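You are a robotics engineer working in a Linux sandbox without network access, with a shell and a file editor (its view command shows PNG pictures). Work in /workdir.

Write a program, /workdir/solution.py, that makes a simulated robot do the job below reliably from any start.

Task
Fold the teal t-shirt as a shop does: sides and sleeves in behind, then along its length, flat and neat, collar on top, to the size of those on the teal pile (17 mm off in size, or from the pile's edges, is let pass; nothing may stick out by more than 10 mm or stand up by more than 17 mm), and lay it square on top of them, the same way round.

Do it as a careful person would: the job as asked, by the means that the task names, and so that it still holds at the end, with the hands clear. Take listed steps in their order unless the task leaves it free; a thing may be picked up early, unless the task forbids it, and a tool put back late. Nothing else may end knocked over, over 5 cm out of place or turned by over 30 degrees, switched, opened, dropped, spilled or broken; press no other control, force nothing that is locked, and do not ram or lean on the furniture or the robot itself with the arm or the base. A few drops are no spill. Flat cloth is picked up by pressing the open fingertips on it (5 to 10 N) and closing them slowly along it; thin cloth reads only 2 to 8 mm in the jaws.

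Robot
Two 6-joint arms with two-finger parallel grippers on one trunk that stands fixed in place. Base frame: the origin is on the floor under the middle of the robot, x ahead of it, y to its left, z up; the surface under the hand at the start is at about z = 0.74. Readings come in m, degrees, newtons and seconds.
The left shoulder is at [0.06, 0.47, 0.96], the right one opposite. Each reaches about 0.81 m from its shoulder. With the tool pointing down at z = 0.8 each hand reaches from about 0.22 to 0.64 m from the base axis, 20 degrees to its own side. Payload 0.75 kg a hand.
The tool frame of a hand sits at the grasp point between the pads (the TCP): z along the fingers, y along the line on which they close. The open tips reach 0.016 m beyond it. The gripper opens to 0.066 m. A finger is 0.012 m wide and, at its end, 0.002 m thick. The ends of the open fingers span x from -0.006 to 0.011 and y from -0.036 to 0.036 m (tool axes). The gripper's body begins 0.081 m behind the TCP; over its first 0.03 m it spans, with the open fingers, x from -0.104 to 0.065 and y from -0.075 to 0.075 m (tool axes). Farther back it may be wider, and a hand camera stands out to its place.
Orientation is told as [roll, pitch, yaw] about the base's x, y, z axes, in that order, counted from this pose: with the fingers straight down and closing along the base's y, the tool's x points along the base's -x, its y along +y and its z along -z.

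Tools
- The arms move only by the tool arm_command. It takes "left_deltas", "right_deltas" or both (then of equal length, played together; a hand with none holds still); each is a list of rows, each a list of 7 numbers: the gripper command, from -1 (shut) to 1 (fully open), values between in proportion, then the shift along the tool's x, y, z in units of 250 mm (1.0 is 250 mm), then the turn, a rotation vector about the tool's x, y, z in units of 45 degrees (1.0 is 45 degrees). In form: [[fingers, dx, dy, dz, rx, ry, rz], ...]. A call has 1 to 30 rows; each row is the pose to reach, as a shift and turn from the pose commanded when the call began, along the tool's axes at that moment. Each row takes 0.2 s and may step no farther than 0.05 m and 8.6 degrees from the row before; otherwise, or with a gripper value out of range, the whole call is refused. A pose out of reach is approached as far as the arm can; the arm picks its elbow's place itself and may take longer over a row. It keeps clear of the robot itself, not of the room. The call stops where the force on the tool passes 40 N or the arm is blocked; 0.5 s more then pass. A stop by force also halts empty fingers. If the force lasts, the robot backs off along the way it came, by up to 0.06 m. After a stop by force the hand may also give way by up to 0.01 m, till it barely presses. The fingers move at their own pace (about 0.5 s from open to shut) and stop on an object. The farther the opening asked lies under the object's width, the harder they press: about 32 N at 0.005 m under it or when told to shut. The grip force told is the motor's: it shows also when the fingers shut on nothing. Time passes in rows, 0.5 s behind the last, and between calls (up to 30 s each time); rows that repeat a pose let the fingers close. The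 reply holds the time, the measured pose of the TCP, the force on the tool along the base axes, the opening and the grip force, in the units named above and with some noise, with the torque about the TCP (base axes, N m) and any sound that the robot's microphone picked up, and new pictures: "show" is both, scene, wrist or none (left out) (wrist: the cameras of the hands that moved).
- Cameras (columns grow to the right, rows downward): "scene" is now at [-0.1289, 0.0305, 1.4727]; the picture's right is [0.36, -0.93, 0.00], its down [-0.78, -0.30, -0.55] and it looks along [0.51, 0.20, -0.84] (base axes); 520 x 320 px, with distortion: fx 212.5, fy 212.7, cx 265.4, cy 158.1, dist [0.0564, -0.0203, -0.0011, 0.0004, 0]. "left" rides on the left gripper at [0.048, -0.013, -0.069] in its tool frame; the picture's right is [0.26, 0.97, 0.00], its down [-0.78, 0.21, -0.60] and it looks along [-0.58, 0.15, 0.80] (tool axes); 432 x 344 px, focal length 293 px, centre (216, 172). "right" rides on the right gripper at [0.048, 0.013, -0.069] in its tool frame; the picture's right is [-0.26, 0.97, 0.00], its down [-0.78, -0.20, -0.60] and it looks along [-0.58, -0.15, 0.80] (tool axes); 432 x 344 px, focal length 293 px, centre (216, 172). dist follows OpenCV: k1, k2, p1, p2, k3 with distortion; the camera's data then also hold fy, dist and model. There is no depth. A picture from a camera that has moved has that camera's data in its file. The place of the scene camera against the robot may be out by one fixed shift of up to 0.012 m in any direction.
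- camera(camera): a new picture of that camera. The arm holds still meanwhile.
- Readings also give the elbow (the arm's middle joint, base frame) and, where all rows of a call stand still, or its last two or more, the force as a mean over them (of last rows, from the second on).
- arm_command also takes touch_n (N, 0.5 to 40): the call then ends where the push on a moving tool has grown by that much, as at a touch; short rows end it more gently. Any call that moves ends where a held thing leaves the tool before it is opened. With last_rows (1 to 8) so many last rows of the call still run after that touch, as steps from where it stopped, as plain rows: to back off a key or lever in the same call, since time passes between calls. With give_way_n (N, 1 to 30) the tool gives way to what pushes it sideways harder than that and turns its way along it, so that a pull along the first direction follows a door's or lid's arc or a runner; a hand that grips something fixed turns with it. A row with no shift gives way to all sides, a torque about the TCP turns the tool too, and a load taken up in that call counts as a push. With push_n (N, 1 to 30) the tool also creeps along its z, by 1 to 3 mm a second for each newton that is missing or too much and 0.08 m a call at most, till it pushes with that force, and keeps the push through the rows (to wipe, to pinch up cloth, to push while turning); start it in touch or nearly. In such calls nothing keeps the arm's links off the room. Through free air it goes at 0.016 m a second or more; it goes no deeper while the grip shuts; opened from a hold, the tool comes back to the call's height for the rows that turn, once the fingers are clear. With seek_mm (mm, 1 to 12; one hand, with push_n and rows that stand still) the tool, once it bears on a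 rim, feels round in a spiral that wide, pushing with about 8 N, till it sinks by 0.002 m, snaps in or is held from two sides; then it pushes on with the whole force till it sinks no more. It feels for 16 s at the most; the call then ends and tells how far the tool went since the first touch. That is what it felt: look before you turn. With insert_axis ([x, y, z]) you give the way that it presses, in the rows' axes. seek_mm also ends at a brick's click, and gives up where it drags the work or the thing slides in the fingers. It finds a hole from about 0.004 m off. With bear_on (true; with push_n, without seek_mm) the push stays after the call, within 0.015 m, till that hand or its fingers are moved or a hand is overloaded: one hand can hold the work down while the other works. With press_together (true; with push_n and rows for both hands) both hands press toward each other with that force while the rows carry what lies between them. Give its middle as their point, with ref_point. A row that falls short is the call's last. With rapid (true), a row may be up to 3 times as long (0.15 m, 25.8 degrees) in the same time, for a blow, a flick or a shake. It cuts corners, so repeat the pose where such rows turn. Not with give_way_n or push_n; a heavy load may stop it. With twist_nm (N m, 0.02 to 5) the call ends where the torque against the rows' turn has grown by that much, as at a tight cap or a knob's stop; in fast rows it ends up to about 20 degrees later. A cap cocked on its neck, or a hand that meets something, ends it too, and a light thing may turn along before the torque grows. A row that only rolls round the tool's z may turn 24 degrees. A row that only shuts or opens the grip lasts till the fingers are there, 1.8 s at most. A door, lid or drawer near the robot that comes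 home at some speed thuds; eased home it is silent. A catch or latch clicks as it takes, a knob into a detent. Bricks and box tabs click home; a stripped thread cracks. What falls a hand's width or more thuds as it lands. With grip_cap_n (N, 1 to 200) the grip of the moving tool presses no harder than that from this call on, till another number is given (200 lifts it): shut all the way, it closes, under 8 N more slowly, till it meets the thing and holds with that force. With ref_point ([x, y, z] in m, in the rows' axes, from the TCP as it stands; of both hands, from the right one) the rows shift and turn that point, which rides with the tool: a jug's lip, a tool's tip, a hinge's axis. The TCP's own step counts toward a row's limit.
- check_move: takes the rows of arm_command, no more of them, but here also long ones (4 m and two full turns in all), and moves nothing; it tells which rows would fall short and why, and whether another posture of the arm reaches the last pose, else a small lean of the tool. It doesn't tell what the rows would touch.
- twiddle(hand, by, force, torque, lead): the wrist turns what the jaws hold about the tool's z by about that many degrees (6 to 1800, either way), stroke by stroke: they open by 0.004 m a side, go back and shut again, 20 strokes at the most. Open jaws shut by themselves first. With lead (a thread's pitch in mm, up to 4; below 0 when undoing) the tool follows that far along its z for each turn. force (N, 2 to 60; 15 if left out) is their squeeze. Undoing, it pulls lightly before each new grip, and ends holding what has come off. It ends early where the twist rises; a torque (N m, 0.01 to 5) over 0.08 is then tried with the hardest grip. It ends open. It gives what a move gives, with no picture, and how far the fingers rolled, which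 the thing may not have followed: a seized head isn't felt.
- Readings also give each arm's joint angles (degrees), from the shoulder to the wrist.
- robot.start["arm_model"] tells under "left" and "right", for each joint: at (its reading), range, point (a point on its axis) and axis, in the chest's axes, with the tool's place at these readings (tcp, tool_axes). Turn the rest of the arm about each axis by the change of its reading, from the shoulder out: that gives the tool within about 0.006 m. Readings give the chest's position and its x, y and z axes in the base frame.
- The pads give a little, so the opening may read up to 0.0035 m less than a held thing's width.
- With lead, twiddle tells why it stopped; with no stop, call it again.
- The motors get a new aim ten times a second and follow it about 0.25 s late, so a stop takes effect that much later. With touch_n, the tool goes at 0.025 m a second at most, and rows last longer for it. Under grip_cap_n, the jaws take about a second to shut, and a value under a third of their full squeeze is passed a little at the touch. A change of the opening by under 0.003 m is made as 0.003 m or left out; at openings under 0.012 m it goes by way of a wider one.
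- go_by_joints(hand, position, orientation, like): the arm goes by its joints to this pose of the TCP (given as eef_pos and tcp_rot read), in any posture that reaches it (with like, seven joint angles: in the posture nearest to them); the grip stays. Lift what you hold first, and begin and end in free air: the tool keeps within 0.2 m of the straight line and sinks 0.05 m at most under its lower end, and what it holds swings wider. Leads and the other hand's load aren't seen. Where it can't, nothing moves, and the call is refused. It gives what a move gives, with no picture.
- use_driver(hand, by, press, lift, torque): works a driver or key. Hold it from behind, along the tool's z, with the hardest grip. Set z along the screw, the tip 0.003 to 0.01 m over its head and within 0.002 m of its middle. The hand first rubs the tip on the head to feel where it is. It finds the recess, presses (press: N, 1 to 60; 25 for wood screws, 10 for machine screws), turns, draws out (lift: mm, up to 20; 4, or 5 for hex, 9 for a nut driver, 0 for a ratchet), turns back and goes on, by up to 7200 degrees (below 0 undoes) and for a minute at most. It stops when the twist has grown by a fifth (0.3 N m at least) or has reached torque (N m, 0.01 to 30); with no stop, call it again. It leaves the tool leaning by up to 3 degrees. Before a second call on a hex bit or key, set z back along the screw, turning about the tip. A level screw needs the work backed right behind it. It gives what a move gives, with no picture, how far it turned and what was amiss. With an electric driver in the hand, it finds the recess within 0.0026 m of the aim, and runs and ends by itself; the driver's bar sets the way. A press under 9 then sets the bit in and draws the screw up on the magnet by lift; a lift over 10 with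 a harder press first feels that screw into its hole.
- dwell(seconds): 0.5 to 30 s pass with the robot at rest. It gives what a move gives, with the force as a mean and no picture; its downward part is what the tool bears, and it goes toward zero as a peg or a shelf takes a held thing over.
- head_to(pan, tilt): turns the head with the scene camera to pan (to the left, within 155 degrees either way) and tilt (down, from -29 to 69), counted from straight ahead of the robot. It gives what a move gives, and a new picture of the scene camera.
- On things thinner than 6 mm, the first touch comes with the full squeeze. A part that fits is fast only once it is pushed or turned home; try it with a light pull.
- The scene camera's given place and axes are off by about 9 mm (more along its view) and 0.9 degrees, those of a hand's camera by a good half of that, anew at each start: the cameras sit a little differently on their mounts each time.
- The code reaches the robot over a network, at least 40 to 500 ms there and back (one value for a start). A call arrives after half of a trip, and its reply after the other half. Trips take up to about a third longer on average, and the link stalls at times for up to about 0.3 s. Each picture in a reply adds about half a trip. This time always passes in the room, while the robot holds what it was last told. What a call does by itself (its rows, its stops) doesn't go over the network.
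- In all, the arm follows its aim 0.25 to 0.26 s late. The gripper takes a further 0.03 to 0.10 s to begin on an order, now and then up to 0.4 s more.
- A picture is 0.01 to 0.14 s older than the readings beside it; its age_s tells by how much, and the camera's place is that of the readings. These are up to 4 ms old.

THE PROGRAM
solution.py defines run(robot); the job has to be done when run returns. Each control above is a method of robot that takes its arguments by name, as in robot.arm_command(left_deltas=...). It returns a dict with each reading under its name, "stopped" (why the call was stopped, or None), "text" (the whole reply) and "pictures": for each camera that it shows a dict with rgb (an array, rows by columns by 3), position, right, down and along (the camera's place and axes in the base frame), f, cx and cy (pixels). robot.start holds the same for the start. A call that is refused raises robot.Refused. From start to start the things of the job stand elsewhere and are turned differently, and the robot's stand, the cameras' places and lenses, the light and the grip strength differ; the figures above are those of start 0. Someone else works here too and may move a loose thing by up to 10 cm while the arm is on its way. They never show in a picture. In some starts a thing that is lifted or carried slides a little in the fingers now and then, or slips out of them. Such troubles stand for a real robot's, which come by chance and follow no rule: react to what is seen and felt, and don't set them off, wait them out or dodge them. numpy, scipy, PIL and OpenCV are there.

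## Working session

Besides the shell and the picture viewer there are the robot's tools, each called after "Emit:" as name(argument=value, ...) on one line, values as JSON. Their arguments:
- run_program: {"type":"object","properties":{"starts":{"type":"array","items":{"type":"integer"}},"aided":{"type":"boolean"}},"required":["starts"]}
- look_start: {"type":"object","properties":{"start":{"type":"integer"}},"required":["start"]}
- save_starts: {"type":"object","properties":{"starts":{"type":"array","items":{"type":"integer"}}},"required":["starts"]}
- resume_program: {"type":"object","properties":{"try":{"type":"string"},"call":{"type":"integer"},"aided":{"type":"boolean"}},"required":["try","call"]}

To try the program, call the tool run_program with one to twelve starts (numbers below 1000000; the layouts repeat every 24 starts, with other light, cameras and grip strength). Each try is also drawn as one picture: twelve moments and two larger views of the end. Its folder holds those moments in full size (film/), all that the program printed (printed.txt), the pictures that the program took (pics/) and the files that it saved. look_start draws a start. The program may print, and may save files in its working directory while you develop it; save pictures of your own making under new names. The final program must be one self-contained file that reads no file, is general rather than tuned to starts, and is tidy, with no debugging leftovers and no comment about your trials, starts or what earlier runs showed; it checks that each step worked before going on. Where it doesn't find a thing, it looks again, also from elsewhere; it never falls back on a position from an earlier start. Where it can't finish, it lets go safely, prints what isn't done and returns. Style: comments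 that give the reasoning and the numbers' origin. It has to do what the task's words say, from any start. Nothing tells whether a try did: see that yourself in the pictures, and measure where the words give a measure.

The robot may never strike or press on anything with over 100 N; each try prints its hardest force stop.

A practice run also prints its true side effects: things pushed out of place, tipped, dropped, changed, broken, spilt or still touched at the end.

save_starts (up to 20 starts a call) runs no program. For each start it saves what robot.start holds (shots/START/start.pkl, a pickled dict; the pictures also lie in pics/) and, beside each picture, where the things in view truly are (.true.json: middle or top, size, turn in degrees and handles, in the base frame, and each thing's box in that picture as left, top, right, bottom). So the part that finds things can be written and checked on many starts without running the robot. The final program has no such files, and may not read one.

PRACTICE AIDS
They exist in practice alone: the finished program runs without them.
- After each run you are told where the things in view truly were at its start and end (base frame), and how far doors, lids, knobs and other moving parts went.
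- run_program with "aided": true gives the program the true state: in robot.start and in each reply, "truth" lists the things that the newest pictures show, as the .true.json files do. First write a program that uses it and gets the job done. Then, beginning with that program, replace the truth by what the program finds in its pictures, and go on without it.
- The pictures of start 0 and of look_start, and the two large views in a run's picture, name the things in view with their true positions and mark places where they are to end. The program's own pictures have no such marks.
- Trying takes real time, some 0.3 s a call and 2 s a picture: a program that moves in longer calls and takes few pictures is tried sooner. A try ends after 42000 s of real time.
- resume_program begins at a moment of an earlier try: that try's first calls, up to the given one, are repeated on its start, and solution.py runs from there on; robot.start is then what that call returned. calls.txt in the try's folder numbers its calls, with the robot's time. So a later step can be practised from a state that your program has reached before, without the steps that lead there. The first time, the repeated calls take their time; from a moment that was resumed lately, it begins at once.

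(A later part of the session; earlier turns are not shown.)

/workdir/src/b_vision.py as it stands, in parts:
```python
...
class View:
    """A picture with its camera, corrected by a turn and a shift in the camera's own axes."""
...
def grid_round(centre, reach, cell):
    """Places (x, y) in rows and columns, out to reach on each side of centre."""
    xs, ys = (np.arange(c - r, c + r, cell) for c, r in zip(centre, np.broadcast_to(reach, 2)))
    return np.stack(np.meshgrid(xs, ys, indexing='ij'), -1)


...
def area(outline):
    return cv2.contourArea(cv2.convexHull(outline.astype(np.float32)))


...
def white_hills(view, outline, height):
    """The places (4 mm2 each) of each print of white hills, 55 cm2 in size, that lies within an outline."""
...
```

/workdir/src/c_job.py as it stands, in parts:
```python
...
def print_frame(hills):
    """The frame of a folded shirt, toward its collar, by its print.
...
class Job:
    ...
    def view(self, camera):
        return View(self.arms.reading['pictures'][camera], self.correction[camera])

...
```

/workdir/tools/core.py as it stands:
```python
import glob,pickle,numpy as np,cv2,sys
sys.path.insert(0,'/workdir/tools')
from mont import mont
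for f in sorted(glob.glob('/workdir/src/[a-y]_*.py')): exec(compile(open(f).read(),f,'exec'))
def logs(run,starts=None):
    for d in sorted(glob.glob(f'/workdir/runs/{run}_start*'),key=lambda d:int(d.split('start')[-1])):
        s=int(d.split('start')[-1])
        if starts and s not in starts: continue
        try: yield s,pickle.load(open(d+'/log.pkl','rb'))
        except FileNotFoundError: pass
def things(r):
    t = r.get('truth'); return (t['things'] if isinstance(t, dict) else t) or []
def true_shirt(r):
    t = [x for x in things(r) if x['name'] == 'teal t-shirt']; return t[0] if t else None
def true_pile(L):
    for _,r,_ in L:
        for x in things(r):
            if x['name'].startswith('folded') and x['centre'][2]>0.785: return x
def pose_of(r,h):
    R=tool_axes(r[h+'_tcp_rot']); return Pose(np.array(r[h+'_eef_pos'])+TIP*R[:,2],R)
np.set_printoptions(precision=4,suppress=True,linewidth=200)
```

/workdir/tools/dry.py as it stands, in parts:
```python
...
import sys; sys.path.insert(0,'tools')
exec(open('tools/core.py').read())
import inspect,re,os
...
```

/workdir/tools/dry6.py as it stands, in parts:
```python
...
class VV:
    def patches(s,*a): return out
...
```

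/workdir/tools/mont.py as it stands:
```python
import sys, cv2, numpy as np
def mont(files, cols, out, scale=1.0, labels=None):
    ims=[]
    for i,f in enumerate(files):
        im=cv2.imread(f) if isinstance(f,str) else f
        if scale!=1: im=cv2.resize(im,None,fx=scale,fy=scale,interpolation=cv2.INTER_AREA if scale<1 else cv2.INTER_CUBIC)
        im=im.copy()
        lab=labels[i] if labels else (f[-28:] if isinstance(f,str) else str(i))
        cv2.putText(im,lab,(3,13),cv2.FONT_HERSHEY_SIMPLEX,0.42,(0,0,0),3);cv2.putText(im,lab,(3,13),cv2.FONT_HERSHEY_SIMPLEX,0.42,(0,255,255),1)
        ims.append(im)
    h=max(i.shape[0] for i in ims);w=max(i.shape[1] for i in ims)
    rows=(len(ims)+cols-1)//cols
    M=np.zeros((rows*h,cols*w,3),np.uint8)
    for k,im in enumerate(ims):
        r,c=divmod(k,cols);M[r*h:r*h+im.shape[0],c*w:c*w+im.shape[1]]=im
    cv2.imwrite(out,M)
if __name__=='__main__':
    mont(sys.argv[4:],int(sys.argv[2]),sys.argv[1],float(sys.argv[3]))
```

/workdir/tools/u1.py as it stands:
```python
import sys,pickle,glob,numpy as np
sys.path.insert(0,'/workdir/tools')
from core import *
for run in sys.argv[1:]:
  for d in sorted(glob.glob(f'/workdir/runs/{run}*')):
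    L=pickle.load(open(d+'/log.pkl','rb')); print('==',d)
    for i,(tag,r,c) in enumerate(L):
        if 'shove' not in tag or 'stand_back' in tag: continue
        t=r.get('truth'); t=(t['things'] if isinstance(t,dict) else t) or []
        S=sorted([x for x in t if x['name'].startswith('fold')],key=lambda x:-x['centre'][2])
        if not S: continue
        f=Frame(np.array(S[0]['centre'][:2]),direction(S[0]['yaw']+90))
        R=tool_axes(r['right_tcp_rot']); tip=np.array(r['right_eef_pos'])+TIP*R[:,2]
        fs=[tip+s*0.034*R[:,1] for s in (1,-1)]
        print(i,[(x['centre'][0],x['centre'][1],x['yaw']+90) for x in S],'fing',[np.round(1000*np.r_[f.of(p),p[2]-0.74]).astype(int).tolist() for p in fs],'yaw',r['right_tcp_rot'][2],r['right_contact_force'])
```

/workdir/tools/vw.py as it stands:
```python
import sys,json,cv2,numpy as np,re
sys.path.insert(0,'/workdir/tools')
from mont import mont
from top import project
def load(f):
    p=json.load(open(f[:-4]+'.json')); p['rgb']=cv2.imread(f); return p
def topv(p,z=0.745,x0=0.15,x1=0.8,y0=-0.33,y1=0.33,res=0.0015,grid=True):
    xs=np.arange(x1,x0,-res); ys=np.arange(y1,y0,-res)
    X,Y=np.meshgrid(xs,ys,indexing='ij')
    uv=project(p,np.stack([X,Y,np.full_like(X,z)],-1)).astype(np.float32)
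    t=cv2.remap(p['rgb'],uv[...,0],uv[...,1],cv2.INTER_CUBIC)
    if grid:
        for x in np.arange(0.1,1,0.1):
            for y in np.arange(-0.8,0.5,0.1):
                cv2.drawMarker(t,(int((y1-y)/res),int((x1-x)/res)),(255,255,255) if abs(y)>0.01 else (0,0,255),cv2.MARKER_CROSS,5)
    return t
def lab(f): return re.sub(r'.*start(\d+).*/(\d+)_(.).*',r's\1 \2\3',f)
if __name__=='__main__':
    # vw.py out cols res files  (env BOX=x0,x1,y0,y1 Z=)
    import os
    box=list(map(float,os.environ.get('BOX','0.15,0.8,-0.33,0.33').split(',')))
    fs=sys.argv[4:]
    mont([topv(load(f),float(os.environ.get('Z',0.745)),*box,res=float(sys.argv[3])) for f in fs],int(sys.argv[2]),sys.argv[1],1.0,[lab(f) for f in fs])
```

View /tmp/a.png

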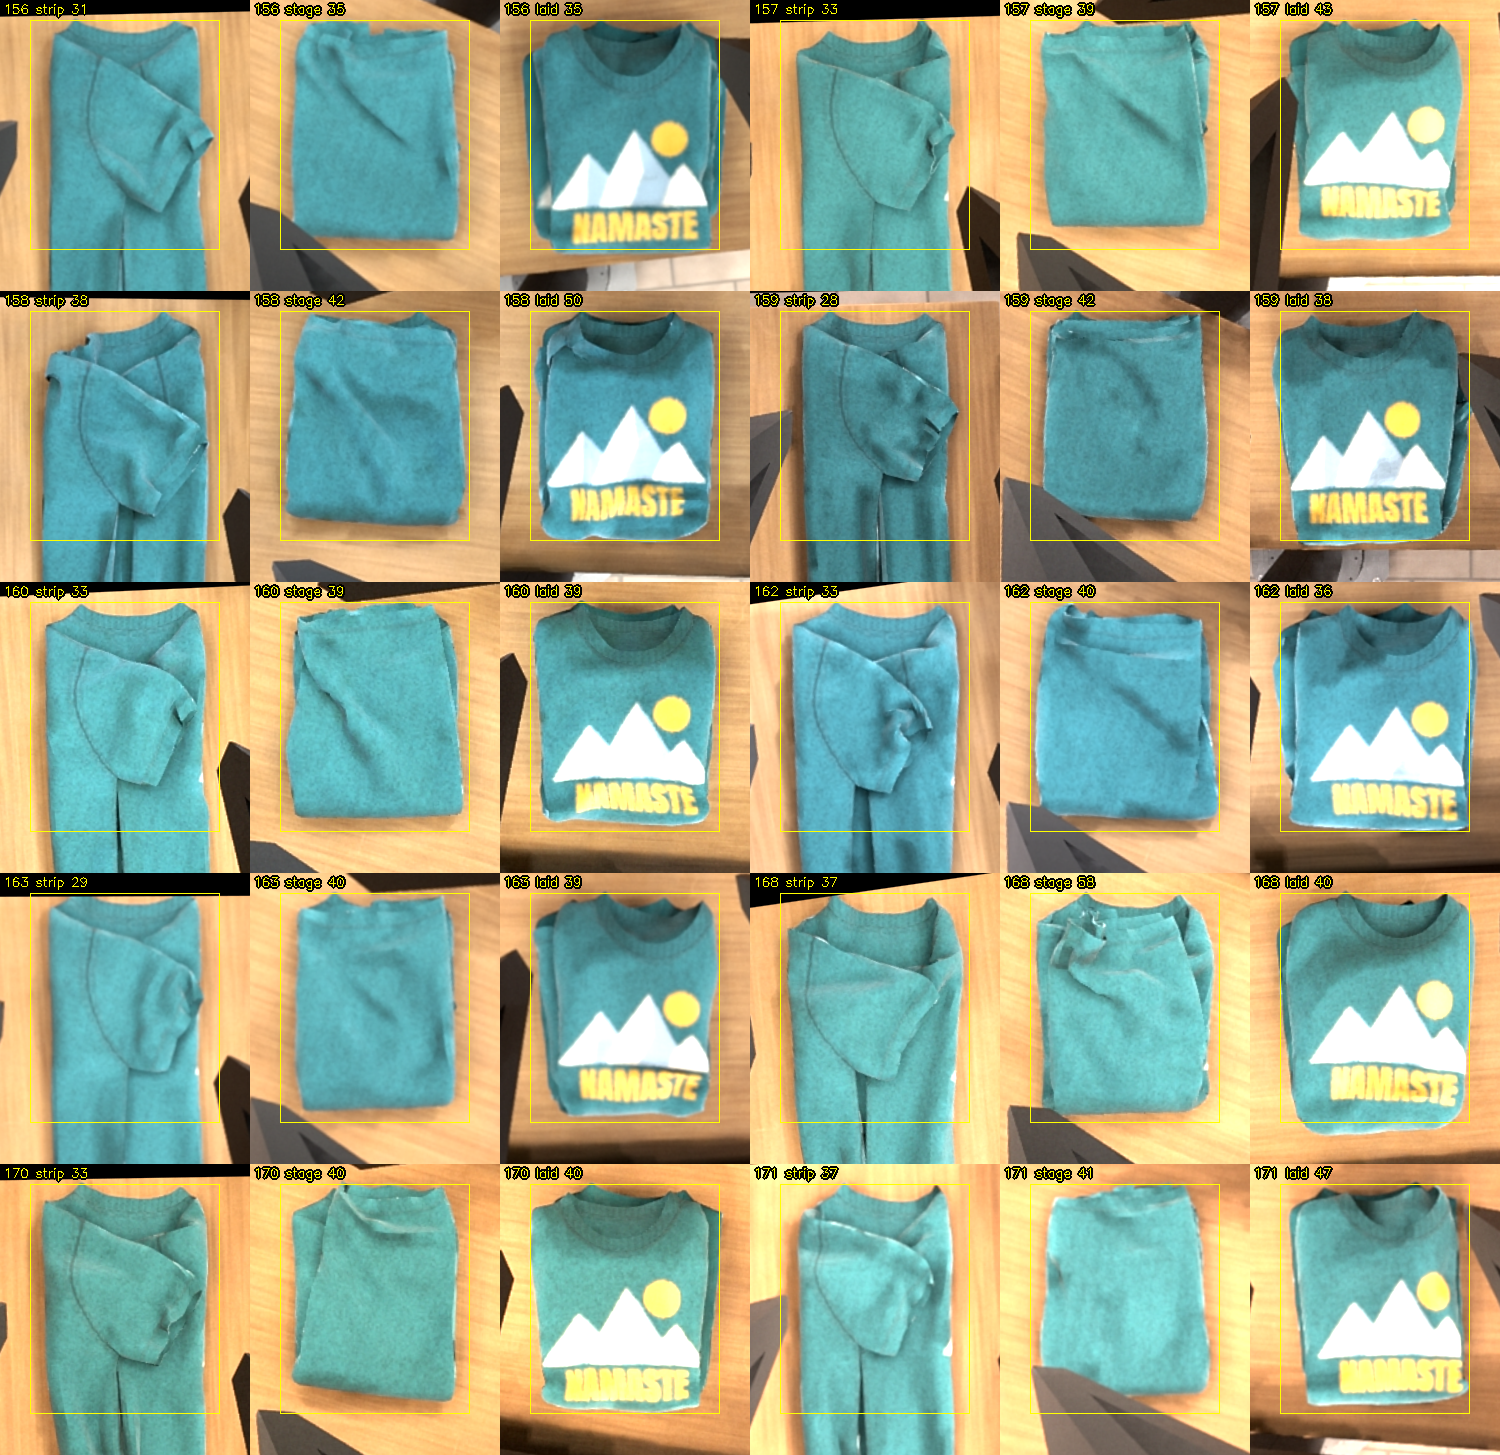

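```bash
cd /workdir && grep -v "^     shirt" runs/069_start161/log.txt | sed -n '30,200p' | cut -c1-170; grep -v "^     shirt" runs/069_start169/log.txt | sed -n '22,200p' | cut -c1-170; python3 tools/pics.py /tmp/a.png 4 0.9 069 's:calibrate.stand_back:-1,s:spread.let_go,s:lay_cross:-1,s:.:-1' 161,169,157,160
```

```text
  > corner_close_up left [0.3728, -0.0104] -> [ 0.3698 -0.0123]
  > corner_close_up right [0.454, -0.1991] -> [ 0.4462 -0.2049]
[10] job.first_side.attempt.spread.pinch both t=22.3 real=46  
     left tip [0.3887, -0.027, 0.7699] [0.0, -14.7, -56.6] err [8, -3, 6] F [0.3, 1.0, 0.8] gap 0.0547  
     right tip [0.4514, -0.1838, 0.7695] [0.4, -14.7, 34.2] err [4, 2, 6] F [0.9, 0.5, 1.4] gap 0.0551  
[11] job.first_side.attempt.spread.pinch both t=23.1 real=65  
     left tip [0.383, -0.0221, 0.751] [0.1, -14.7, -56.8] err [8, -2, 6] F [1.3, 0.8, 1.7] gap 0.0547  
     right tip [0.4465, -0.1875, 0.7515] [0.4, -14.8, 34.2] err [4, 2, 6] F [0.7, -0.1, 1.4] gap 0.0551  
[12] job.first_side.attempt.spread.pinch! both t=31.6 real=274  
     left tip [0.3858, -0.0268, 0.7416] [-0.1, -15.1, -56.6] err [11, -8, -4] F [0.2, 1.0, 7.2] gap 0.0032  
     right tip [0.4443, -0.1859, 0.7415] [0.2, -14.4, 34.6] err [2, 4, -4] F [-1.0, -1.7, 7.1] gap 0.0027  
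[13] job.first_side.attempt.spread.carry both t=34.8 real=356  
     left tip [0.4562, 0.2113, 1.1494] [-1.0, -48.9, -49.5] err [-2, -5, -11] F [1.4, -2.2, 0.9] gap 0.0031  
     right tip [0.4622, -0.2143, 1.1516] [0.7, -49.2, 49.1] err [4, 2, -8] F [1.1, 1.8, 0.5] gap 0.0027  
[14] job.first_side.attempt.spread.carry both t=36.9 real=403  
     left tip [0.455, 0.2103, 1.1432] [-1.8, -48.2, -49.0] err [-3, -6, -17] F [0.0, -1.1, -2.0] gap 0.0031  
     right tip [0.4561, -0.2114, 1.147] [1.4, -48.4, 48.8] err [-2, 5, -13] F [0.6, 0.6, -1.1] gap 0.0027  
[15] job.first_side.attempt.spread.carry both t=40.6 real=491  
     left tip [0.3671, 0.2967, 0.75] [-0.9, -14.3, -62.2] err [-3, 2, -7] F [1.4, -0.7, -1.8] gap 0.0031  
     right tip [0.2821, -0.1346, 0.7594] [-0.2, -15.4, 38.0] err [3, 0, 2] F [-0.5, -0.1, 0.9] gap 0.0027  
[16] job.first_side.attempt.spread.let_go.stand_back both t=44.4 real=529  
     left tip [0.2982, 0.4445, 1.1104] [-0.8, -23.9, -20.6] err [-2, -5, -10] F [-0.8, 0.0, -0.6] gap 0.0661  
     right tip [0.2982, -0.4503, 1.112] [0.4, -24.4, 19.6] err [-2, 0, -8] F [-0.4, 0.3, -1.7] gap 0.0659  
[17] job.first_side.attempt.pinch_open_side.pinch both t=48.5 real=533  
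     left tip [0.283, -0.1303, 0.7729] [5.6, -14.5, -71.4] err [-3, 4, -9] F [-0.8, 3.7, 0.2] gap 0.0661  
     right tip [0.5777, -0.0796, 0.775] [-0.2, -22.8, 20.1] err [1, -7, -7] F [-3.1, -3.4, 1.0] gap 0.0659  
  > corner_close_up left [0.284, -0.1372] -> [ 0.2761 -0.1331]
  > corner_close_up right [0.5896, -0.0812] -> [ 0.5844 -0.0903]
[18] job.first_side.attempt.pinch_open_side.pinch both t=49.9 real=544  
     left tip [0.2777, -0.1256, 0.7551] [5.9, -13.9, -71.9] err [-1, 7, -17] F [0.9, -3.8, -0.4] gap 0.034  
     right tip [0.5728, -0.0818, 0.7675] [0.0, -21.8, 19.8] err [5, -5, -3] F [1.5, 1.4, 1.0] gap 0.0398  
[19] job.first_side.attempt.pinch_open_side.pinch both t=50.9 real=561  
     left tip [0.277, -0.1297, 0.7561] [5.8, -14.5, -71.7] err [0, 6, -10] F [0.6, 0.3, -0.1] gap 0.034  
     right tip [0.5654, -0.085, 0.747] [-0.1, -19.2, 19.4] err [1, -7, -7] F [-3.5, -2.1, 1.2] gap 0.0398  
[20] job.first_side.attempt.pinch_open_side.pinch! both t=54.6 real=640  
     left tip [0.2808, -0.1399, 0.7377] [5.9, -15.6, -71.8] err [4, -5, -29] F [-0.1, 3.7, 6.1] gap 0.0013  
     right tip [0.5704, -0.0763, 0.7439] [0.4, -20.2, 19.8] err [7, 2, -9] F [-3.8, -3.4, 7.3] gap 0.0025  
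[21] job.first_side.attempt.pinch_open_side.carry both t=57.0 real=683  
     left tip [0.3076, 0.029, 0.9653] [2.6, -23.6, -66.5] err [-2, -1, -15] F [1.8, -2.8, 0.3] gap 0.0013  
     right tip [0.5557, -0.1382, 0.8972] [12.6, -19.4, -1.2] err [-4, 2, -23] F [2.9, 2.3, -1.1] gap 0.0025  
[22] job.first_side.lay_crosswise.carry both t=59.9 real=738  
     left tip [0.498, 0.1438, 1.2522] [32.2, -34.2, -85.2] err [-2, -2, -8] F [-3.5, 1.8, -2.7] gap 0.0013  
     right tip [0.5001, -0.1224, 1.1507] [41.9, 5.0, -57.9] err [0, 4, -26] F [-0.9, 0.5, -0.7] gap 0.0023  
[23] job.first_side.lay_crosswise.carry both t=64.5 real=802  
     left tip [0.5032, 0.1418, 1.2418] [31.6, -34.2, -84.3] err [3, -5, -18] F [1.8, -0.9, 1.1] gap 0.0011  
     right tip [0.5005, -0.1222, 1.1536] [42.3, 5.0, -57.9] err [0, 4, -23] F [0.6, 1.5, -0.9] gap 0.0023  
[24] job.first_side.lay_crosswise.carry both t=66.4 real=833  
     left tip [0.6922, 0.14, 1.2018] [65.3, -40.0, -101.1] err [2, -6, -8] F [0.5, -0.7, 0.9] gap 0.0011  
     right tip [0.6883, -0.1252, 1.1119] [60.7, -1.3, -60.7] err [-2, 1, -15] F [-3.8, -1.2, -1.9] gap 0.0023  
[25] job.first_side.lay_crosswise.carry both t=69.8 real=888  
     left tip [0.2493, 0.1646, 0.9248] [-0.2, 0.6, -75.2] err [-1, -1, -5] F [1.0, -2.5, -0.1] gap 0.0005  
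     right tip [0.2789, -0.1448, 0.8557] [0.5, -0.3, -60.0] err [4, 1, -2] F [-0.7, 1.4, -0.2] gap 0.0023  
TROUBLE the cloth slipped out of the fingers
     left tip [0.2954, 0.4492, 1.118] [-1.2, -25.2, -19.6] err [-5, -1, -2] F [-0.6, -0.2, -1.6] gap 0.066  
     right tip [0.2973, -0.4526, 1.1133] [1.3, -25.0, 19.5] err [-3, -3, -7] F [-0.1, -1.0, -0.5] gap 0.0658  
  > folded -> F(0.505,-0.491,-1.0)
HOME F(0.505,-0.491,-1.0)
SLABS start [(0.501, -0.489, -1.0), (0.506, -0.496, 0.0), (0.51, -0.492, -3.0)]
[9] job.first_side.attempt.spread.pinch both t=21.0 real=22  
     left tip [0.3192, 0.0925, 0.8092] [0.2, -13.6, -56.1] err [-1, 4, 2] F [-0.8, 1.9, 0.4] gap 0.066  
     right tip [0.3907, -0.0754, 0.8107] [-0.1, -14.0, 48.5] err [-1, -4, 4] F [-0.8, -1.1, -0.2] gap 0.0658  
  > corner_close_up left [0.3064, 0.1] -> [0.3135 0.1063]
  > corner_close_up right [0.39, -0.0894] -> [ 0.3848 -0.0868]
[10] job.first_side.attempt.spread.pinch both t=22.6 real=36  
     left tip [0.3281, 0.0916, 0.7655] [0.0, -14.4, -56.5] err [0, -2, 4] F [0.1, -0.6, 0.3] gap 0.055  
     right tip [0.389, -0.0688, 0.7636] [-0.1, -14.0, 49.0] err [3, -2, 3] F [-0.3, -1.1, 1.6] gap 0.0548  
[11] job.first_side.attempt.spread.pinch both t=23.4 real=52  
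     left tip [0.328, 0.0935, 0.7531] [0.0, -14.5, -56.6] err [2, -5, 5] F [0.1, -1.0, 0.4] gap 0.055  
     right tip [0.3878, -0.0674, 0.7545] [-0.1, -14.6, 48.9] err [6, 1, 6] F [0.6, 0.2, 0.6] gap 0.0548  
[12] job.first_side.attempt.spread.pinch! both t=32.3 real=286  
     left tip [0.3309, 0.0927, 0.7413] [0.0, -14.7, -56.4] err [5, -6, -6] F [-1.5, 1.7, 7.6] gap 0.0037  
     right tip [0.3872, -0.06, 0.744] [0.1, -15.5, 49.1] err [5, 9, -4] F [0.4, 1.4, 6.3] gap 0.0038  
[13] job.first_side.attempt.spread.carry both t=35.5 real=369  
     left tip [0.4538, 0.2038, 1.1493] [-1.5, -49.3, -50.2] err [-4, -12, -11] F [1.8, -6.1, 0.9] gap 0.003  
     right tip [0.457, -0.201, 1.1508] [1.2, -48.6, 50.3] err [-1, 15, -9] F [1.8, 6.7, 1.2] gap 0.0038  
[14] job.first_side.attempt.spread.carry both t=37.6 real=408  
     left tip [0.4456, 0.2024, 1.1414] [-2.2, -48.4, -49.8] err [-12, -14, -19] F [1.0, -4.7, -2.3] gap 0.0029  
     right tip [0.4544, -0.1999, 1.1397] [2.2, -47.8, 50.2] err [-4, 16, -20] F [-0.5, 5.5, -1.8] gap 0.0038  
[15] job.first_side.attempt.spread.carry both t=41.8 real=498  
     left tip [0.3656, 0.2888, 0.7508] [-0.8, -14.7, -62.4] err [-5, -5, -6] F [1.1, -4.7, -0.5] gap 0.0011  
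     right tip [0.2799, -0.1318, 0.76] [-0.1, -15.5, 38.6] err [0, 2, 3] F [1.9, 5.0, 1.2] gap 0.0038  
[16] job.first_side.attempt.spread.let_go.stand_back both t=45.5 real=527  
     left tip [0.2971, 0.448, 1.1085] [-0.8, -24.1, -20.1] err [-3, -2, -12] F [-0.3, 0.4, -0.8] gap 0.0659  
     right tip [0.2984, -0.4511, 1.1126] [0.0, -23.8, 20.0] err [-2, -1, -7] F [-1.3, 0.2, -1.1] gap 0.066  
MISHAP pinch_open_side the shirt did not come open
[17] job.first_side.attempt.put_down.let_go.stand_back both t=49.1 real=530  
     left tip [0.2987, 0.4505, 1.1166] [-0.4, -24.8, -20.2] err [-1, 0, -3] F [0.4, -0.1, 1.1] gap 0.066  
     right tip [0.301, -0.4519, 1.1206] [0.1, -24.3, 19.8] err [1, -2, 1] F [0.8, -0.4, 0.8] gap 0.066  
MISHAP pinch_open_side the shirt did not come open
[18] job.first_side.attempt.put_down.let_go.stand_back both t=52.7 real=533  
     left tip [0.2979, 0.4488, 1.1183] [-0.3, -24.7, -20.0] err [-2, -1, -2] F [1.7, 0.8, 0.9] gap 0.066  
     right tip [0.302, -0.4528, 1.1219] [0.2, -24.1, 20.0] err [2, -3, 2] F [0.9, -0.3, 0.6] gap 0.0659  
TROUBLE the shirt did not come open
```

View /tmp/a.png

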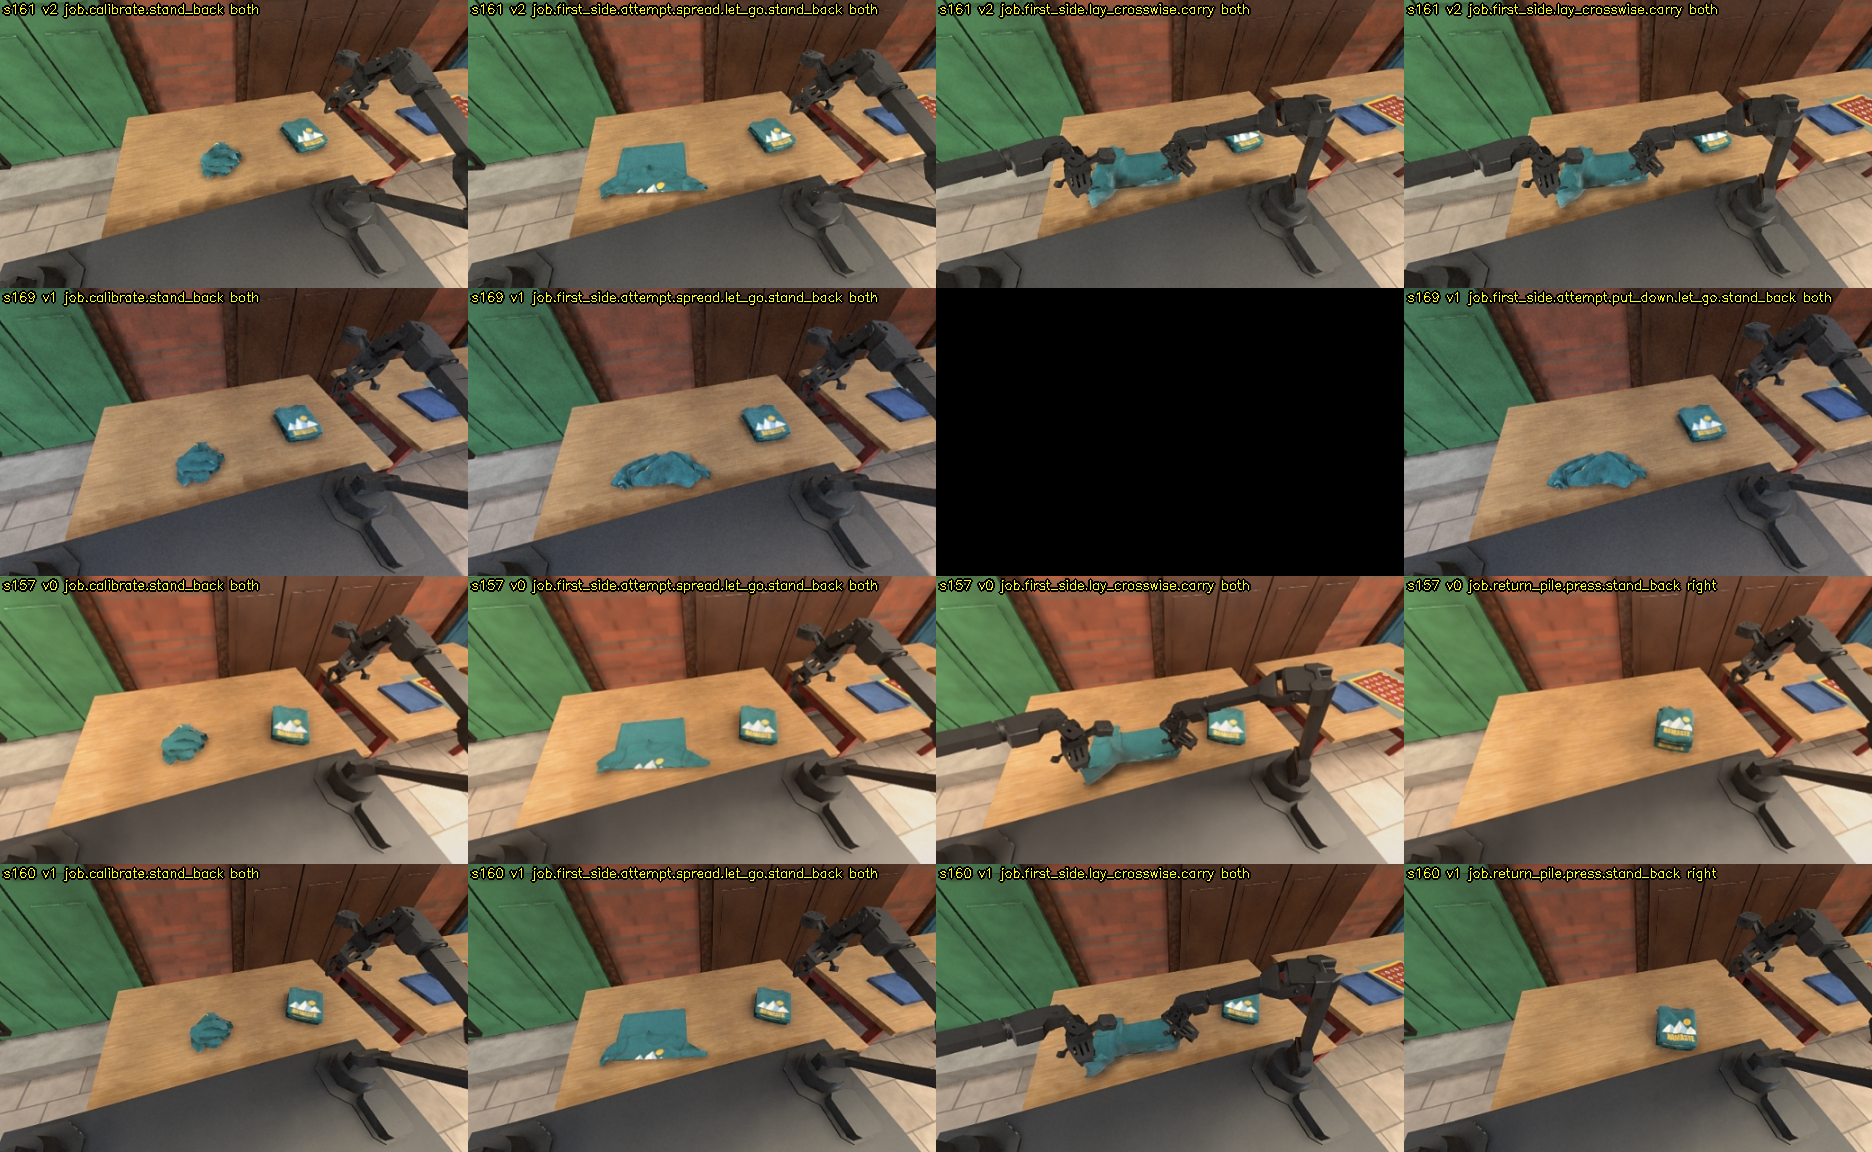

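View /workdir/runs/069_start169/film.png

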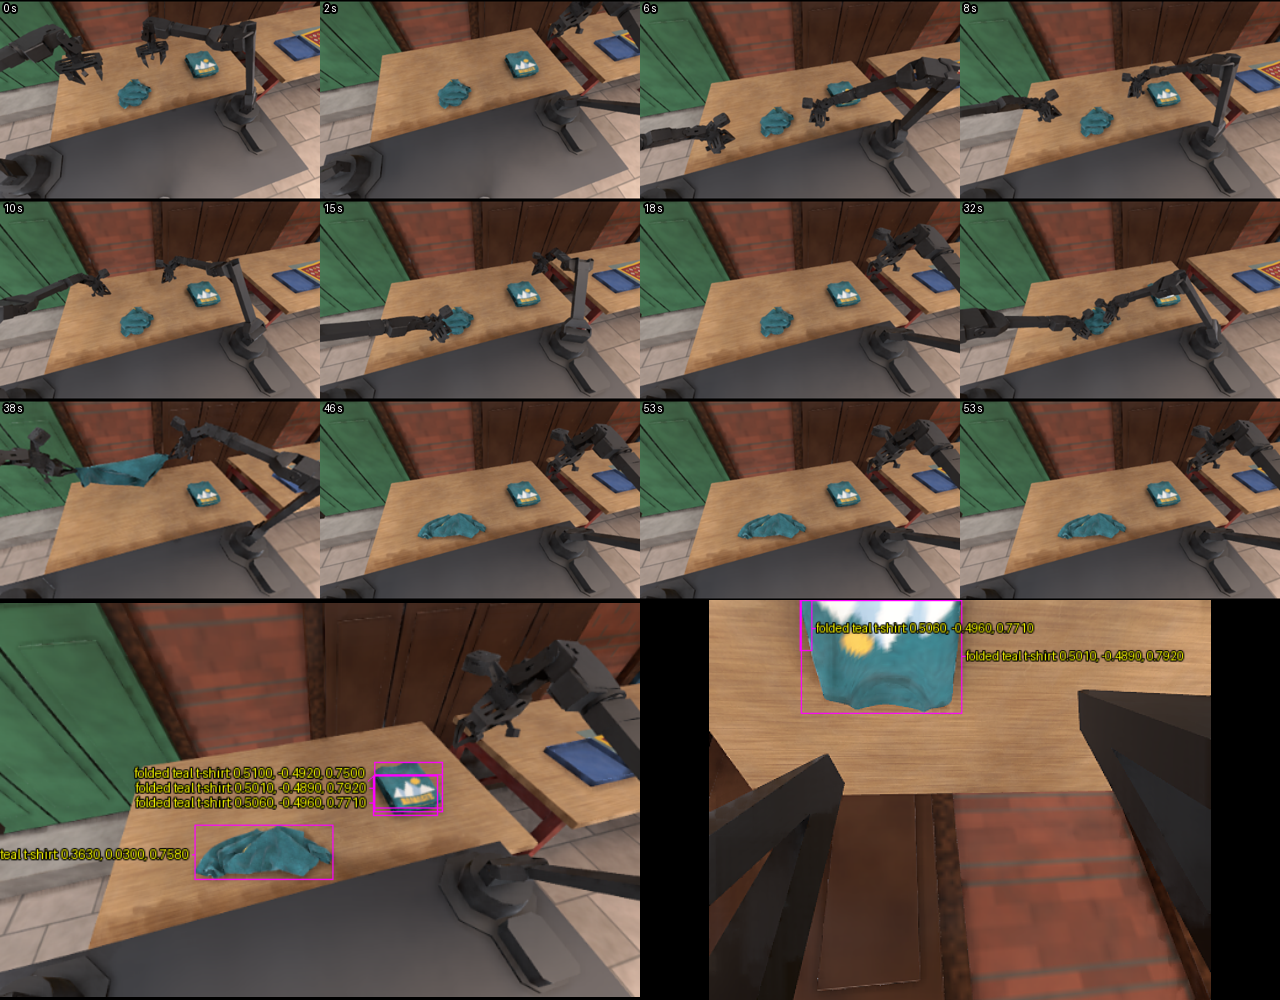

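```bash
cd /workdir && sed -i "s/if 'shove' not in tag or 'stand_back' in tag: continue/if 'return_pile' not in tag: continue/; s/print(i,\[(x/print(i,tag[-14:],[(x/" tools/u1.py && python3 tools/u1.py 069_start156 069_start157 069_start158 069_start160 069_start168 | cut -c1-230; python3 - <<'EOF'
exec(open('tools/core.py').read())
for s,L in logs('069',[157,160]):
    corr=pickle.load(open(f'/workdir/runs/069_start{s}/state.pkl','rb'))[0]
    V=View(L[-1][1]['pictures']['scene'],corr['scene']); h=0.088
    for o in V.patches(grid_round((0.5, -0.2), (0.36, 0.65), 0.002), h): print(s,area(o),[len(x) for x in white_hills(V,o,h)] if area(o)>0.003 else '',[(print_frame(x)) for x in white_hills(V,o,h)] if area(o)>0.015 else '')
EOF
grep SHOVE -A12 runs/069_start157/log.txt | cut -c1-200
```

```text
== /workdir/runs/069_start156
100 le.press right [(0.387, -0.187, -2.0), (0.404, -0.24, -8.0), (0.41, -0.238, -10.0)] fing [[-9, 136, 24], [-77, 138, 21]] yaw -94.4 [1.0, -0.2, 0.0]
101 e.press! right [(0.422, -0.322, 20.0), (0.441, -0.328, 14.0), (0.444, -0.319, 11.0)] fing [[-10, 87, 6], [-78, 84, 6]] yaw -67.4 [1.6, 2.1, -0.9]
102 and_back right [(0.422, -0.322, 20.0), (0.441, -0.329, 15.0), (0.444, -0.32, 12.0)] fing [[-143, -24, 361], [-153, -91, 360]] yaw 10.9 [0.0, -1.3, -1.3]
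103 and_back right [(0.422, -0.322, 20.0), (0.441, -0.329, 15.0), (0.444, -0.32, 12.0)] fing [[-163, -48, 379], [-164, -116, 378]] yaw 19.3 [-0.9, -0.1, -1.1]
104 le.press right [(0.422, -0.322, 20.0), (0.441, -0.329, 15.0), (0.444, -0.32, 12.0)] fing [[-150, 94, 32], [-156, 26, 32]] yaw 15.4 [0.3, 0.6, -0.1]
105 e.press! right [(0.422, -0.322, 20.0), (0.441, -0.329, 15.0), (0.444, -0.32, 12.0)] fing [[-151, 94, 31], [-156, 26, 31]] yaw 16.2 [-0.5, 0.4, -0.1]
106 and_back right [(0.439, -0.32, 18.0), (0.445, -0.328, 14.0), (0.446, -0.319, 12.0)] fing [[-174, -46, 373], [-172, -114, 373]] yaw 19.9 [-0.1, 1.1, -2.0]
107 le.press right [(0.439, -0.32, 18.0), (0.445, -0.328, 14.0), (0.446, -0.319, 12.0)] fing [[-157, 140, 33], [-162, 72, 33]] yaw 13.6 [0.4, -0.7, 0.5]
108 e.press! right [(0.439, -0.32, 18.0), (0.445, -0.328, 14.0), (0.446, -0.319, 12.0)] fing [[-158, 140, 29], [-162, 72, 29]] yaw 14.5 [0.3, 0.9, 1.3]
109 and_back right [(0.46, -0.322, 8.0), (0.463, -0.33, 5.0), (0.457, -0.32, 7.0)] fing [[-185, -71, 371], [-171, -138, 370]] yaw 19.6 [-1.1, 0.8, -0.5]
110 le.press right [(0.46, -0.322, 8.0), (0.463, -0.33, 5.0), (0.457, -0.32, 7.0)] fing [[33, 127, 13], [-34, 131, 14]] yaw -85.2 [-0.1, 0.5, -0.2]
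111 e.press! right [(0.465, -0.459, -10.0), (0.461, -0.475, -13.0), (0.459, -0.467, -11.0)] fing [[35, 93, 7], [-33, 91, 8]] yaw -97.7 [1.8, 1.9, 0.4]
112 and_back right [(0.465, -0.459, -10.0), (0.461, -0.475, -13.0), (0.459, -0.467, -11.0)] fing [[-184, 5, 378], [-150, -54, 377]] yaw 19.2 [-0.1, 0.5, -1.5]
113 le.press right [(0.465, -0.459, -10.0), (0.461, -0.475, -13.0), (0.459, -0.467, -11.0)] fing [[23, 128, 25], [-45, 131, 24]] yaw -103.2 [1.0, 0.3, 0.6]
114 e.press! right [(0.451, -0.54, -15.0), (0.446, -0.553, -18.0), (0.445, -0.545, -16.0)] fing [[19, 92, 7], [-49, 90, 6]] yaw -103.4 [2.1, 1.0, 2.2]
115 and_back right [(0.451, -0.541, -15.0), (0.446, -0.553, -18.0), (0.444, -0.545, -16.0)] fing [[-176, 86, 362], [-146, 25, 362]] yaw 11.3 [1.4, 0.2, -1.5]
116 and_back right [(0.451, -0.541, -15.0), (0.446, -0.553, -18.0), (0.444, -0.545, -16.0)] fing [[-189, 72, 378], [-151, 17, 378]] yaw 19.6 [-0.5, -0.1, -1.0]
117 le.press right [(0.451, -0.541, -15.0), (0.446, -0.553, -18.0), (0.444, -0.545, -16.0)] fing [[-53, -148, 23], [15, -152, 24]] yaw 71.8 [0.3, -0.6, -0.3]
118 e.press! right [(0.48, -0.462, -14.0), (0.475, -0.475, -17.0), (0.472, -0.471, -16.0)] fing [[-50, -95, 7], [18, -100, 7]] yaw 71.5 [0.2, -2.7, -1.7]
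119 and_back right [(0.48, -0.462, -14.0), (0.475, -0.474, -17.0), (0.472, -0.471, -17.0)] fing [[-200, -2, 376], [-162, -58, 376]] yaw 20.2 [-1.1, 0.8, -0.3]
== /workdir/runs/069_start157
100 le.press right [(0.378, -0.181, 2.0), (0.383, -0.184, 3.0), (0.387, -0.18, 0.0)] fing [[54, 140, 25], [-13, 140, 17]] yaw -89.8 [0.2, 0.7, 0.7]
101 e.press! right [(0.366, -0.316, -22.0), (0.364, -0.321, -20.0), (0.371, -0.315, -23.0)] fing [[69, 95, 2], [1, 96, 2]] yaw -112.6 [1.9, 2.9, 1.7]
102 and_back right [(0.366, -0.316, -22.0), (0.364, -0.321, -20.0), (0.371, -0.316, -23.0)] fing [[-37, -60, 348], [-9, -121, 345]] yaw 1.5 [0.6, -0.2, 0.5]
103 and_back right [(0.366, -0.316, -22.0), (0.364, -0.321, -20.0), (0.371, -0.316, -23.0)] fing [[-39, -130, 378], [6, -181, 377]] yaw 18.5 [0.1, -0.6, -0.7]
104 le.press right [(0.366, -0.316, -22.0), (0.364, -0.321, -20.0), (0.371, -0.316, -23.0)] fing [[-150, 88, 33], [-151, 20, 31]] yaw -22.9 [1.1, 1.0, 0.1]
105 e.press! right [(0.366, -0.316, -22.0), (0.364, -0.321, -20.0), (0.371, -0.316, -23.0)] fing [[-150, 88, 31], [-151, 20, 30]] yaw -22.7 [0.3, -0.5, 1.1]
106 and_back right [(0.423, -0.343, -27.0), (0.421, -0.344, -27.0), (0.411, -0.332, -27.0)] fing [[-88, -131, 371], [-39, -178, 371]] yaw 19.3 [-1.0, 1.5, -1.4]
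== /workdir/runs/069_start158
115 le.press right [(0.375, -0.183, 1.0), (0.382, -0.189, 2.0), (0.385, -0.185, -1.0)] fing [[2, 143, 24], [-66, 142, 20]] yaw -90.2 [0.2, 0.0, 0.4]
116 e.press! right [(0.389, -0.246, 14.0), (0.396, -0.249, 15.0), (0.4, -0.24, 13.0)] fing [[1, 90, 4], [-67, 90, 4]] yaw -75.8 [0.7, 4.0, -2.3]
117 and_back right [(0.389, -0.247, 14.0), (0.396, -0.25, 15.0)] fing [[-145, -148, 378], [-138, -216, 377]] yaw 18.9 [-1.2, 0.4, -1.4]
118 le.press right [(0.389, -0.247, 14.0), (0.396, -0.25, 15.0), (0.4, -0.241, 13.0)] fing [[55, 136, 32], [-13, 136, 31]] yaw -76.3 [1.1, 0.2, 0.8]
119 e.press! right [(0.404, -0.383, -11.0), (0.406, -0.398, -10.0), (0.412, -0.392, -12.0)] fing [[66, 93, 4], [-2, 93, 4]] yaw -100.9 [2.1, 2.3, -0.1]
120 and_back right [(0.404, -0.384, -11.0), (0.406, -0.399, -10.0), (0.412, -0.392, -12.0)] fing [[-109, -61, 378], [-76, -120, 378]] yaw 18.1 [-1.5, -1.0, -1.8]
121 le.press right [(0.404, -0.384, -11.0), (0.406, -0.399, -10.0), (0.412, -0.392, -12.0)] fing [[-148, 92, 28], [-150, 24, 27]] yaw -12.7 [-0.4, 0.4, -0.3]
122 e.press! right [(0.5, -0.416, -17.0), (0.499, -0.427, -16.0), (0.479, -0.413, -14.0)] fing [[-109, 86, 25], [-118, 19, 25]] yaw -25.1 [-3.3, -0.2, 1.6]
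123 and_back right [(0.5, -0.416, -17.0), (0.5, -0.427, -16.0), (0.479, -0.414, -14.0)] fing [[-203, -65, 370], [-162, -119, 370]] yaw 19.6 [-0.7, 1.1, -0.7]
124 le.press right [(0.5, -0.416, -17.0), (0.5, -0.427, -16.0), (0.479, -0.414, -14.0)] fing [[58, 140, 24], [-10, 142, 19]] yaw -110.7 [0.5, 0.5, 1.4]
125 e.press! right [(0.466, -0.489, -36.0), (0.461, -0.493, -35.0), (0.446, -0.472, -34.0)] fing [[52, 102, 3], [-16, 96, 4]] yaw -121.0 [4.9, 2.5, -0.8]
126 and_back right [(0.466, -0.489, -36.0), (0.461, -0.493, -35.0), (0.446, -0.472, -34.0)] fing [[-163, -7, 359], [-120, -60, 358]] yaw 2.4 [1.1, 1.6, 0.6]
127 and_back right [(0.466, -0.489, -36.0), (0.461, -0.493, -35.0), (0.446, -0.472, -34.0)] fing [[-187, -51, 381], [-131, -90, 381]] yaw 18.8 [-0.1, 0.7, -0.8]
== /workdir/runs/069_start160
92 le.press right [(0.385, -0.184, 1.0), (0.389, -0.188, 2.0), (0.393, -0.184, -1.0)] fing [[46, 139, 20], [-22, 139, 11]] yaw -91.3 [-0.9, 0.2, 0.7]
93 e.press! right [(0.366, -0.318, -23.0), (0.364, -0.322, -22.0), (0.371, -0.317, -24.0)] fing [[60, 93, 6], [-8, 94, 7]] yaw -113.4 [3.3, 2.7, -1.5]
94 and_back right [(0.366, -0.318, -23.0), (0.364, -0.322, -22.0), (0.371, -0.317, -24.0)] fing [[-36, -91, 360], [1, -148, 358]] yaw 10.0 [-0.8, 0.8, -1.7]
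95 and_back right [(0.366, -0.318, -23.0), (0.364, -0.322, -22.0), (0.371, -0.317, -24.0)] fing [[-35, -128, 377], [10, -178, 377]] yaw 18.5 [-0.4, 0.6, -2.0]
96 le.press right [(0.366, -0.318, -23.0), (0.364, -0.322, -22.0), (0.371, -0.317, -24.0)] fing [[-152, 76, 48], [-153, 8, 47]] yaw -23.8 [-0.5, -0.4, 0.6]
97 and_back right [(0.366, -0.318, -23.0), (0.364, -0.322, -22.0), (0.371, -0.317, -24.0)] fing [[-32, -125, 372], [13, -175, 371]] yaw 19.3 [-1.1, 0.4, -1.0]
== /workdir/runs/069_start168
101 le.press right [(0.377, -0.197, -3.0), (0.382, -0.207, -2.0), (0.387, -0.203, -4.0)] fing [[-9, 145, 23], [-77, 144, 21]] yaw -92.5 [0.4, 1.3, 0.5]
102 e.press! right [(0.403, -0.34, 16.0), (0.411, -0.345, 17.0), (0.414, -0.337, 16.0)] fing [[4, 98, 5], [-63, 89, 5]] yaw -66.3 [-0.1, 3.6, -2.2]
103 and_back right [(0.403, -0.341, 16.0), (0.411, -0.346, 17.0), (0.414, -0.338, 15.0)] fing [[-101, 2, 349], [-116, -64, 348]] yaw 3.3 [0.4, 0.9, -0.6]
104 and_back right [(0.403, -0.341, 16.0), (0.411, -0.346, 17.0), (0.414, -0.338, 15.0)] fing [[-135, -50, 379], [-131, -118, 378]] yaw 19.0 [-0.2, 0.2, -1.3]
105 le.press right [(0.403, -0.341, 16.0), (0.411, -0.346, 17.0), (0.414, -0.338, 15.0)] fing [[-17, -141, 22], [51, -140, 23]] yaw 106.8 [-0.1, 0.3, 0.4]
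106 e.press! right [(0.384, -0.263, 26.0), (0.391, -0.272, 27.0), (0.394, -0.269, 26.0)] fing [[-17, -102, 10], [51, -98, 11]] yaw 119.7 [-2.3, -2.5, 4.1]
107 and_back right [(0.384, -0.263, 26.0), (0.391, -0.272, 27.0), (0.394, -0.269, 26.0)] fing [[-150, -96, 373], [-157, -164, 373]] yaw 20.3 [0.8, -1.2, -1.1]
108 le.press right [(0.384, -0.263, 26.0), (0.391, -0.272, 27.0), (0.394, -0.269, 26.0)] fing [[46, 144, 17], [-22, 143, 17]] yaw -63.2 [0.4, 0.3, 0.3]
109 e.press! right [(0.409, -0.387, -8.0), (0.413, -0.399, -6.0), (0.417, -0.398, -7.0)] fing [[62, 99, 4], [-5, 88, 5]] yaw -88.4 [-1.3, -0.2, 0.1]
110 and_back right [(0.409, -0.387, -8.0), (0.413, -0.399, -6.0), (0.417, -0.398, -7.0)] fing [[-120, -50, 373], [-89, -111, 373]] yaw 18.9 [-0.9, -0.2, -1.2]
111 le.press right [(0.409, -0.387, -8.0), (0.413, -0.399, -6.0), (0.417, -0.398, -7.0)] fing [[-47, -135, 21], [21, -135, 21]] yaw 82.7 [0.1, -0.6, 0.6]
112 e.press! right [(0.42, -0.334, -12.0), (0.423, -0.348, -11.0), (0.428, -0.348, -11.0)] fing [[-40, -103, 7], [27, -97, 7]] yaw 82.8 [-1.2, -1.1, 0.8]
113 and_back right [(0.42, -0.334, -12.0), (0.423, -0.348, -11.0), (0.428, -0.348, -11.0)] fing [[-112, -110, 372], [-76, -167, 372]] yaw 19.8 [-0.3, -0.2, -1.0]
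114 le.press right [(0.42, -0.334, -12.0), (0.423, -0.348, -11.0), (0.428, -0.348, -11.0)] fing [[-46, -135, 21], [22, -135, 21]] yaw 78.1 [0.3, 0.2, 1.2]
115 e.press! right [(0.45, -0.264, -17.0), (0.453, -0.274, -15.0), (0.456, -0.276, -15.0)] fing [[-44, -102, 16], [23, -96, 16]] yaw 78.0 [-2.7, -1.9, 3.2]
116 and_back right [(0.45, -0.263, -17.0), (0.453, -0.274, -15.0), (0.456, -0.276, -15.0)] fing [[-110, -193, 370], [-69, -247, 370]] yaw 19.6 [0.1, -1.1, -1.3]
117 le.press right [(0.45, -0.263, -17.0), (0.453, -0.274, -15.0), (0.456, -0.276, -15.0)] fing [[5, 143, 17], [-63, 142, 10]] yaw -108.0 [-2.3, -1.8, 1.3]
118 e.press! right [(0.43, -0.382, -13.0), (0.434, -0.392, -12.0), (0.437, -0.394, -12.0)] fing [[7, 97, 4], [-60, 85, 5]] yaw -93.0 [2.7, 2.9, 0.8]
119 and_back right [(0.43, -0.382, -13.0), (0.434, -0.392, -12.0), (0.437, -0.394, -12.0)] fing [[-90, 25, 328], [-88, -43, 323]] yaw -13.8 [1.8, 1.6, 1.2]
120 and_back right [(0.43, -0.382, -13.0), (0.434, -0.392, -12.0), (0.437, -0.394, -12.0)] fing [[-133, -74, 376], [-97, -131, 375]] yaw 19.1 [-1.1, -0.5, -2.0]
157 0.013173999542952064 [] 
157 0.015248001243591491 [] []
160 0.039880001838207724 [1397] [Frame(origin=array([ 0.3598, -0.3246]), along=array([ 0.9466, -0.3225]))]
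160 0.00028799999010553634  
160 0.0002440000352859073  
SHOVE [-90.0, 0.14, 10.0, -185.7143] F(0.380,-0.181,2.6) F(0.379,-0.323,-23.4) F(0.370,-0.319,-22.1)
[104] job.return_pile.press right t=315.1 real=2590  ["right hand out of reach, approached as far as the arm can: row 11 (row 11: the arm would meet the robot's body; short by 0.004 m and 0.0 degrees)
     right tip [0.2466, -0.2099, 0.7721] [1.2, -18.8, -22.9] err [5, 2, 14] F [1.1, 1.0, 0.1] gap 0.0659  
     shirt [[0.445, -0.314, 0.809], [0.412, -0.376, 0.81], [0.423, -0.281, 0.821], [0.358, -0.385, 0.81]] [0.446, -0.365, 0.804] 0.837
[105] job.return_pile.press! right t=315.9 real=2592  ["right hand out of reach, approached as far as the arm can: row 1 (row 1: the arm would meet the robot's body; short by 0.0 m and 0.0 degrees)"]
     right tip [0.2467, -0.21, 0.7708] [1.1, -18.8, -22.7] err [-136, 63, 13] F [0.3, -0.5, 1.1] gap 0.0659  
     shirt [[0.445, -0.314, 0.809], [0.412, -0.376, 0.81], [0.423, -0.281, 0.821], [0.358, -0.385, 0.81]] [0.446, -0.365, 0.804] 0.837
[106] job.return_pile.press.stand_back right t=320.1 real=2609  
     right tip [0.2962, -0.4521, 1.1111] [0.6, -24.3, 19.3] err [-4, -2, -9] F [-1.0, 1.5, -1.4] gap 0.0659  
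     shirt [[0.503, -0.349, 0.809], [0.463, -0.407, 0.81], [0.483, -0.313, 0.821], [0.409, -0.411, 0.81]] [0.499, -0.399, 0.804] 0.837
TROUBLE no folded shirt with its print on top is in view
```

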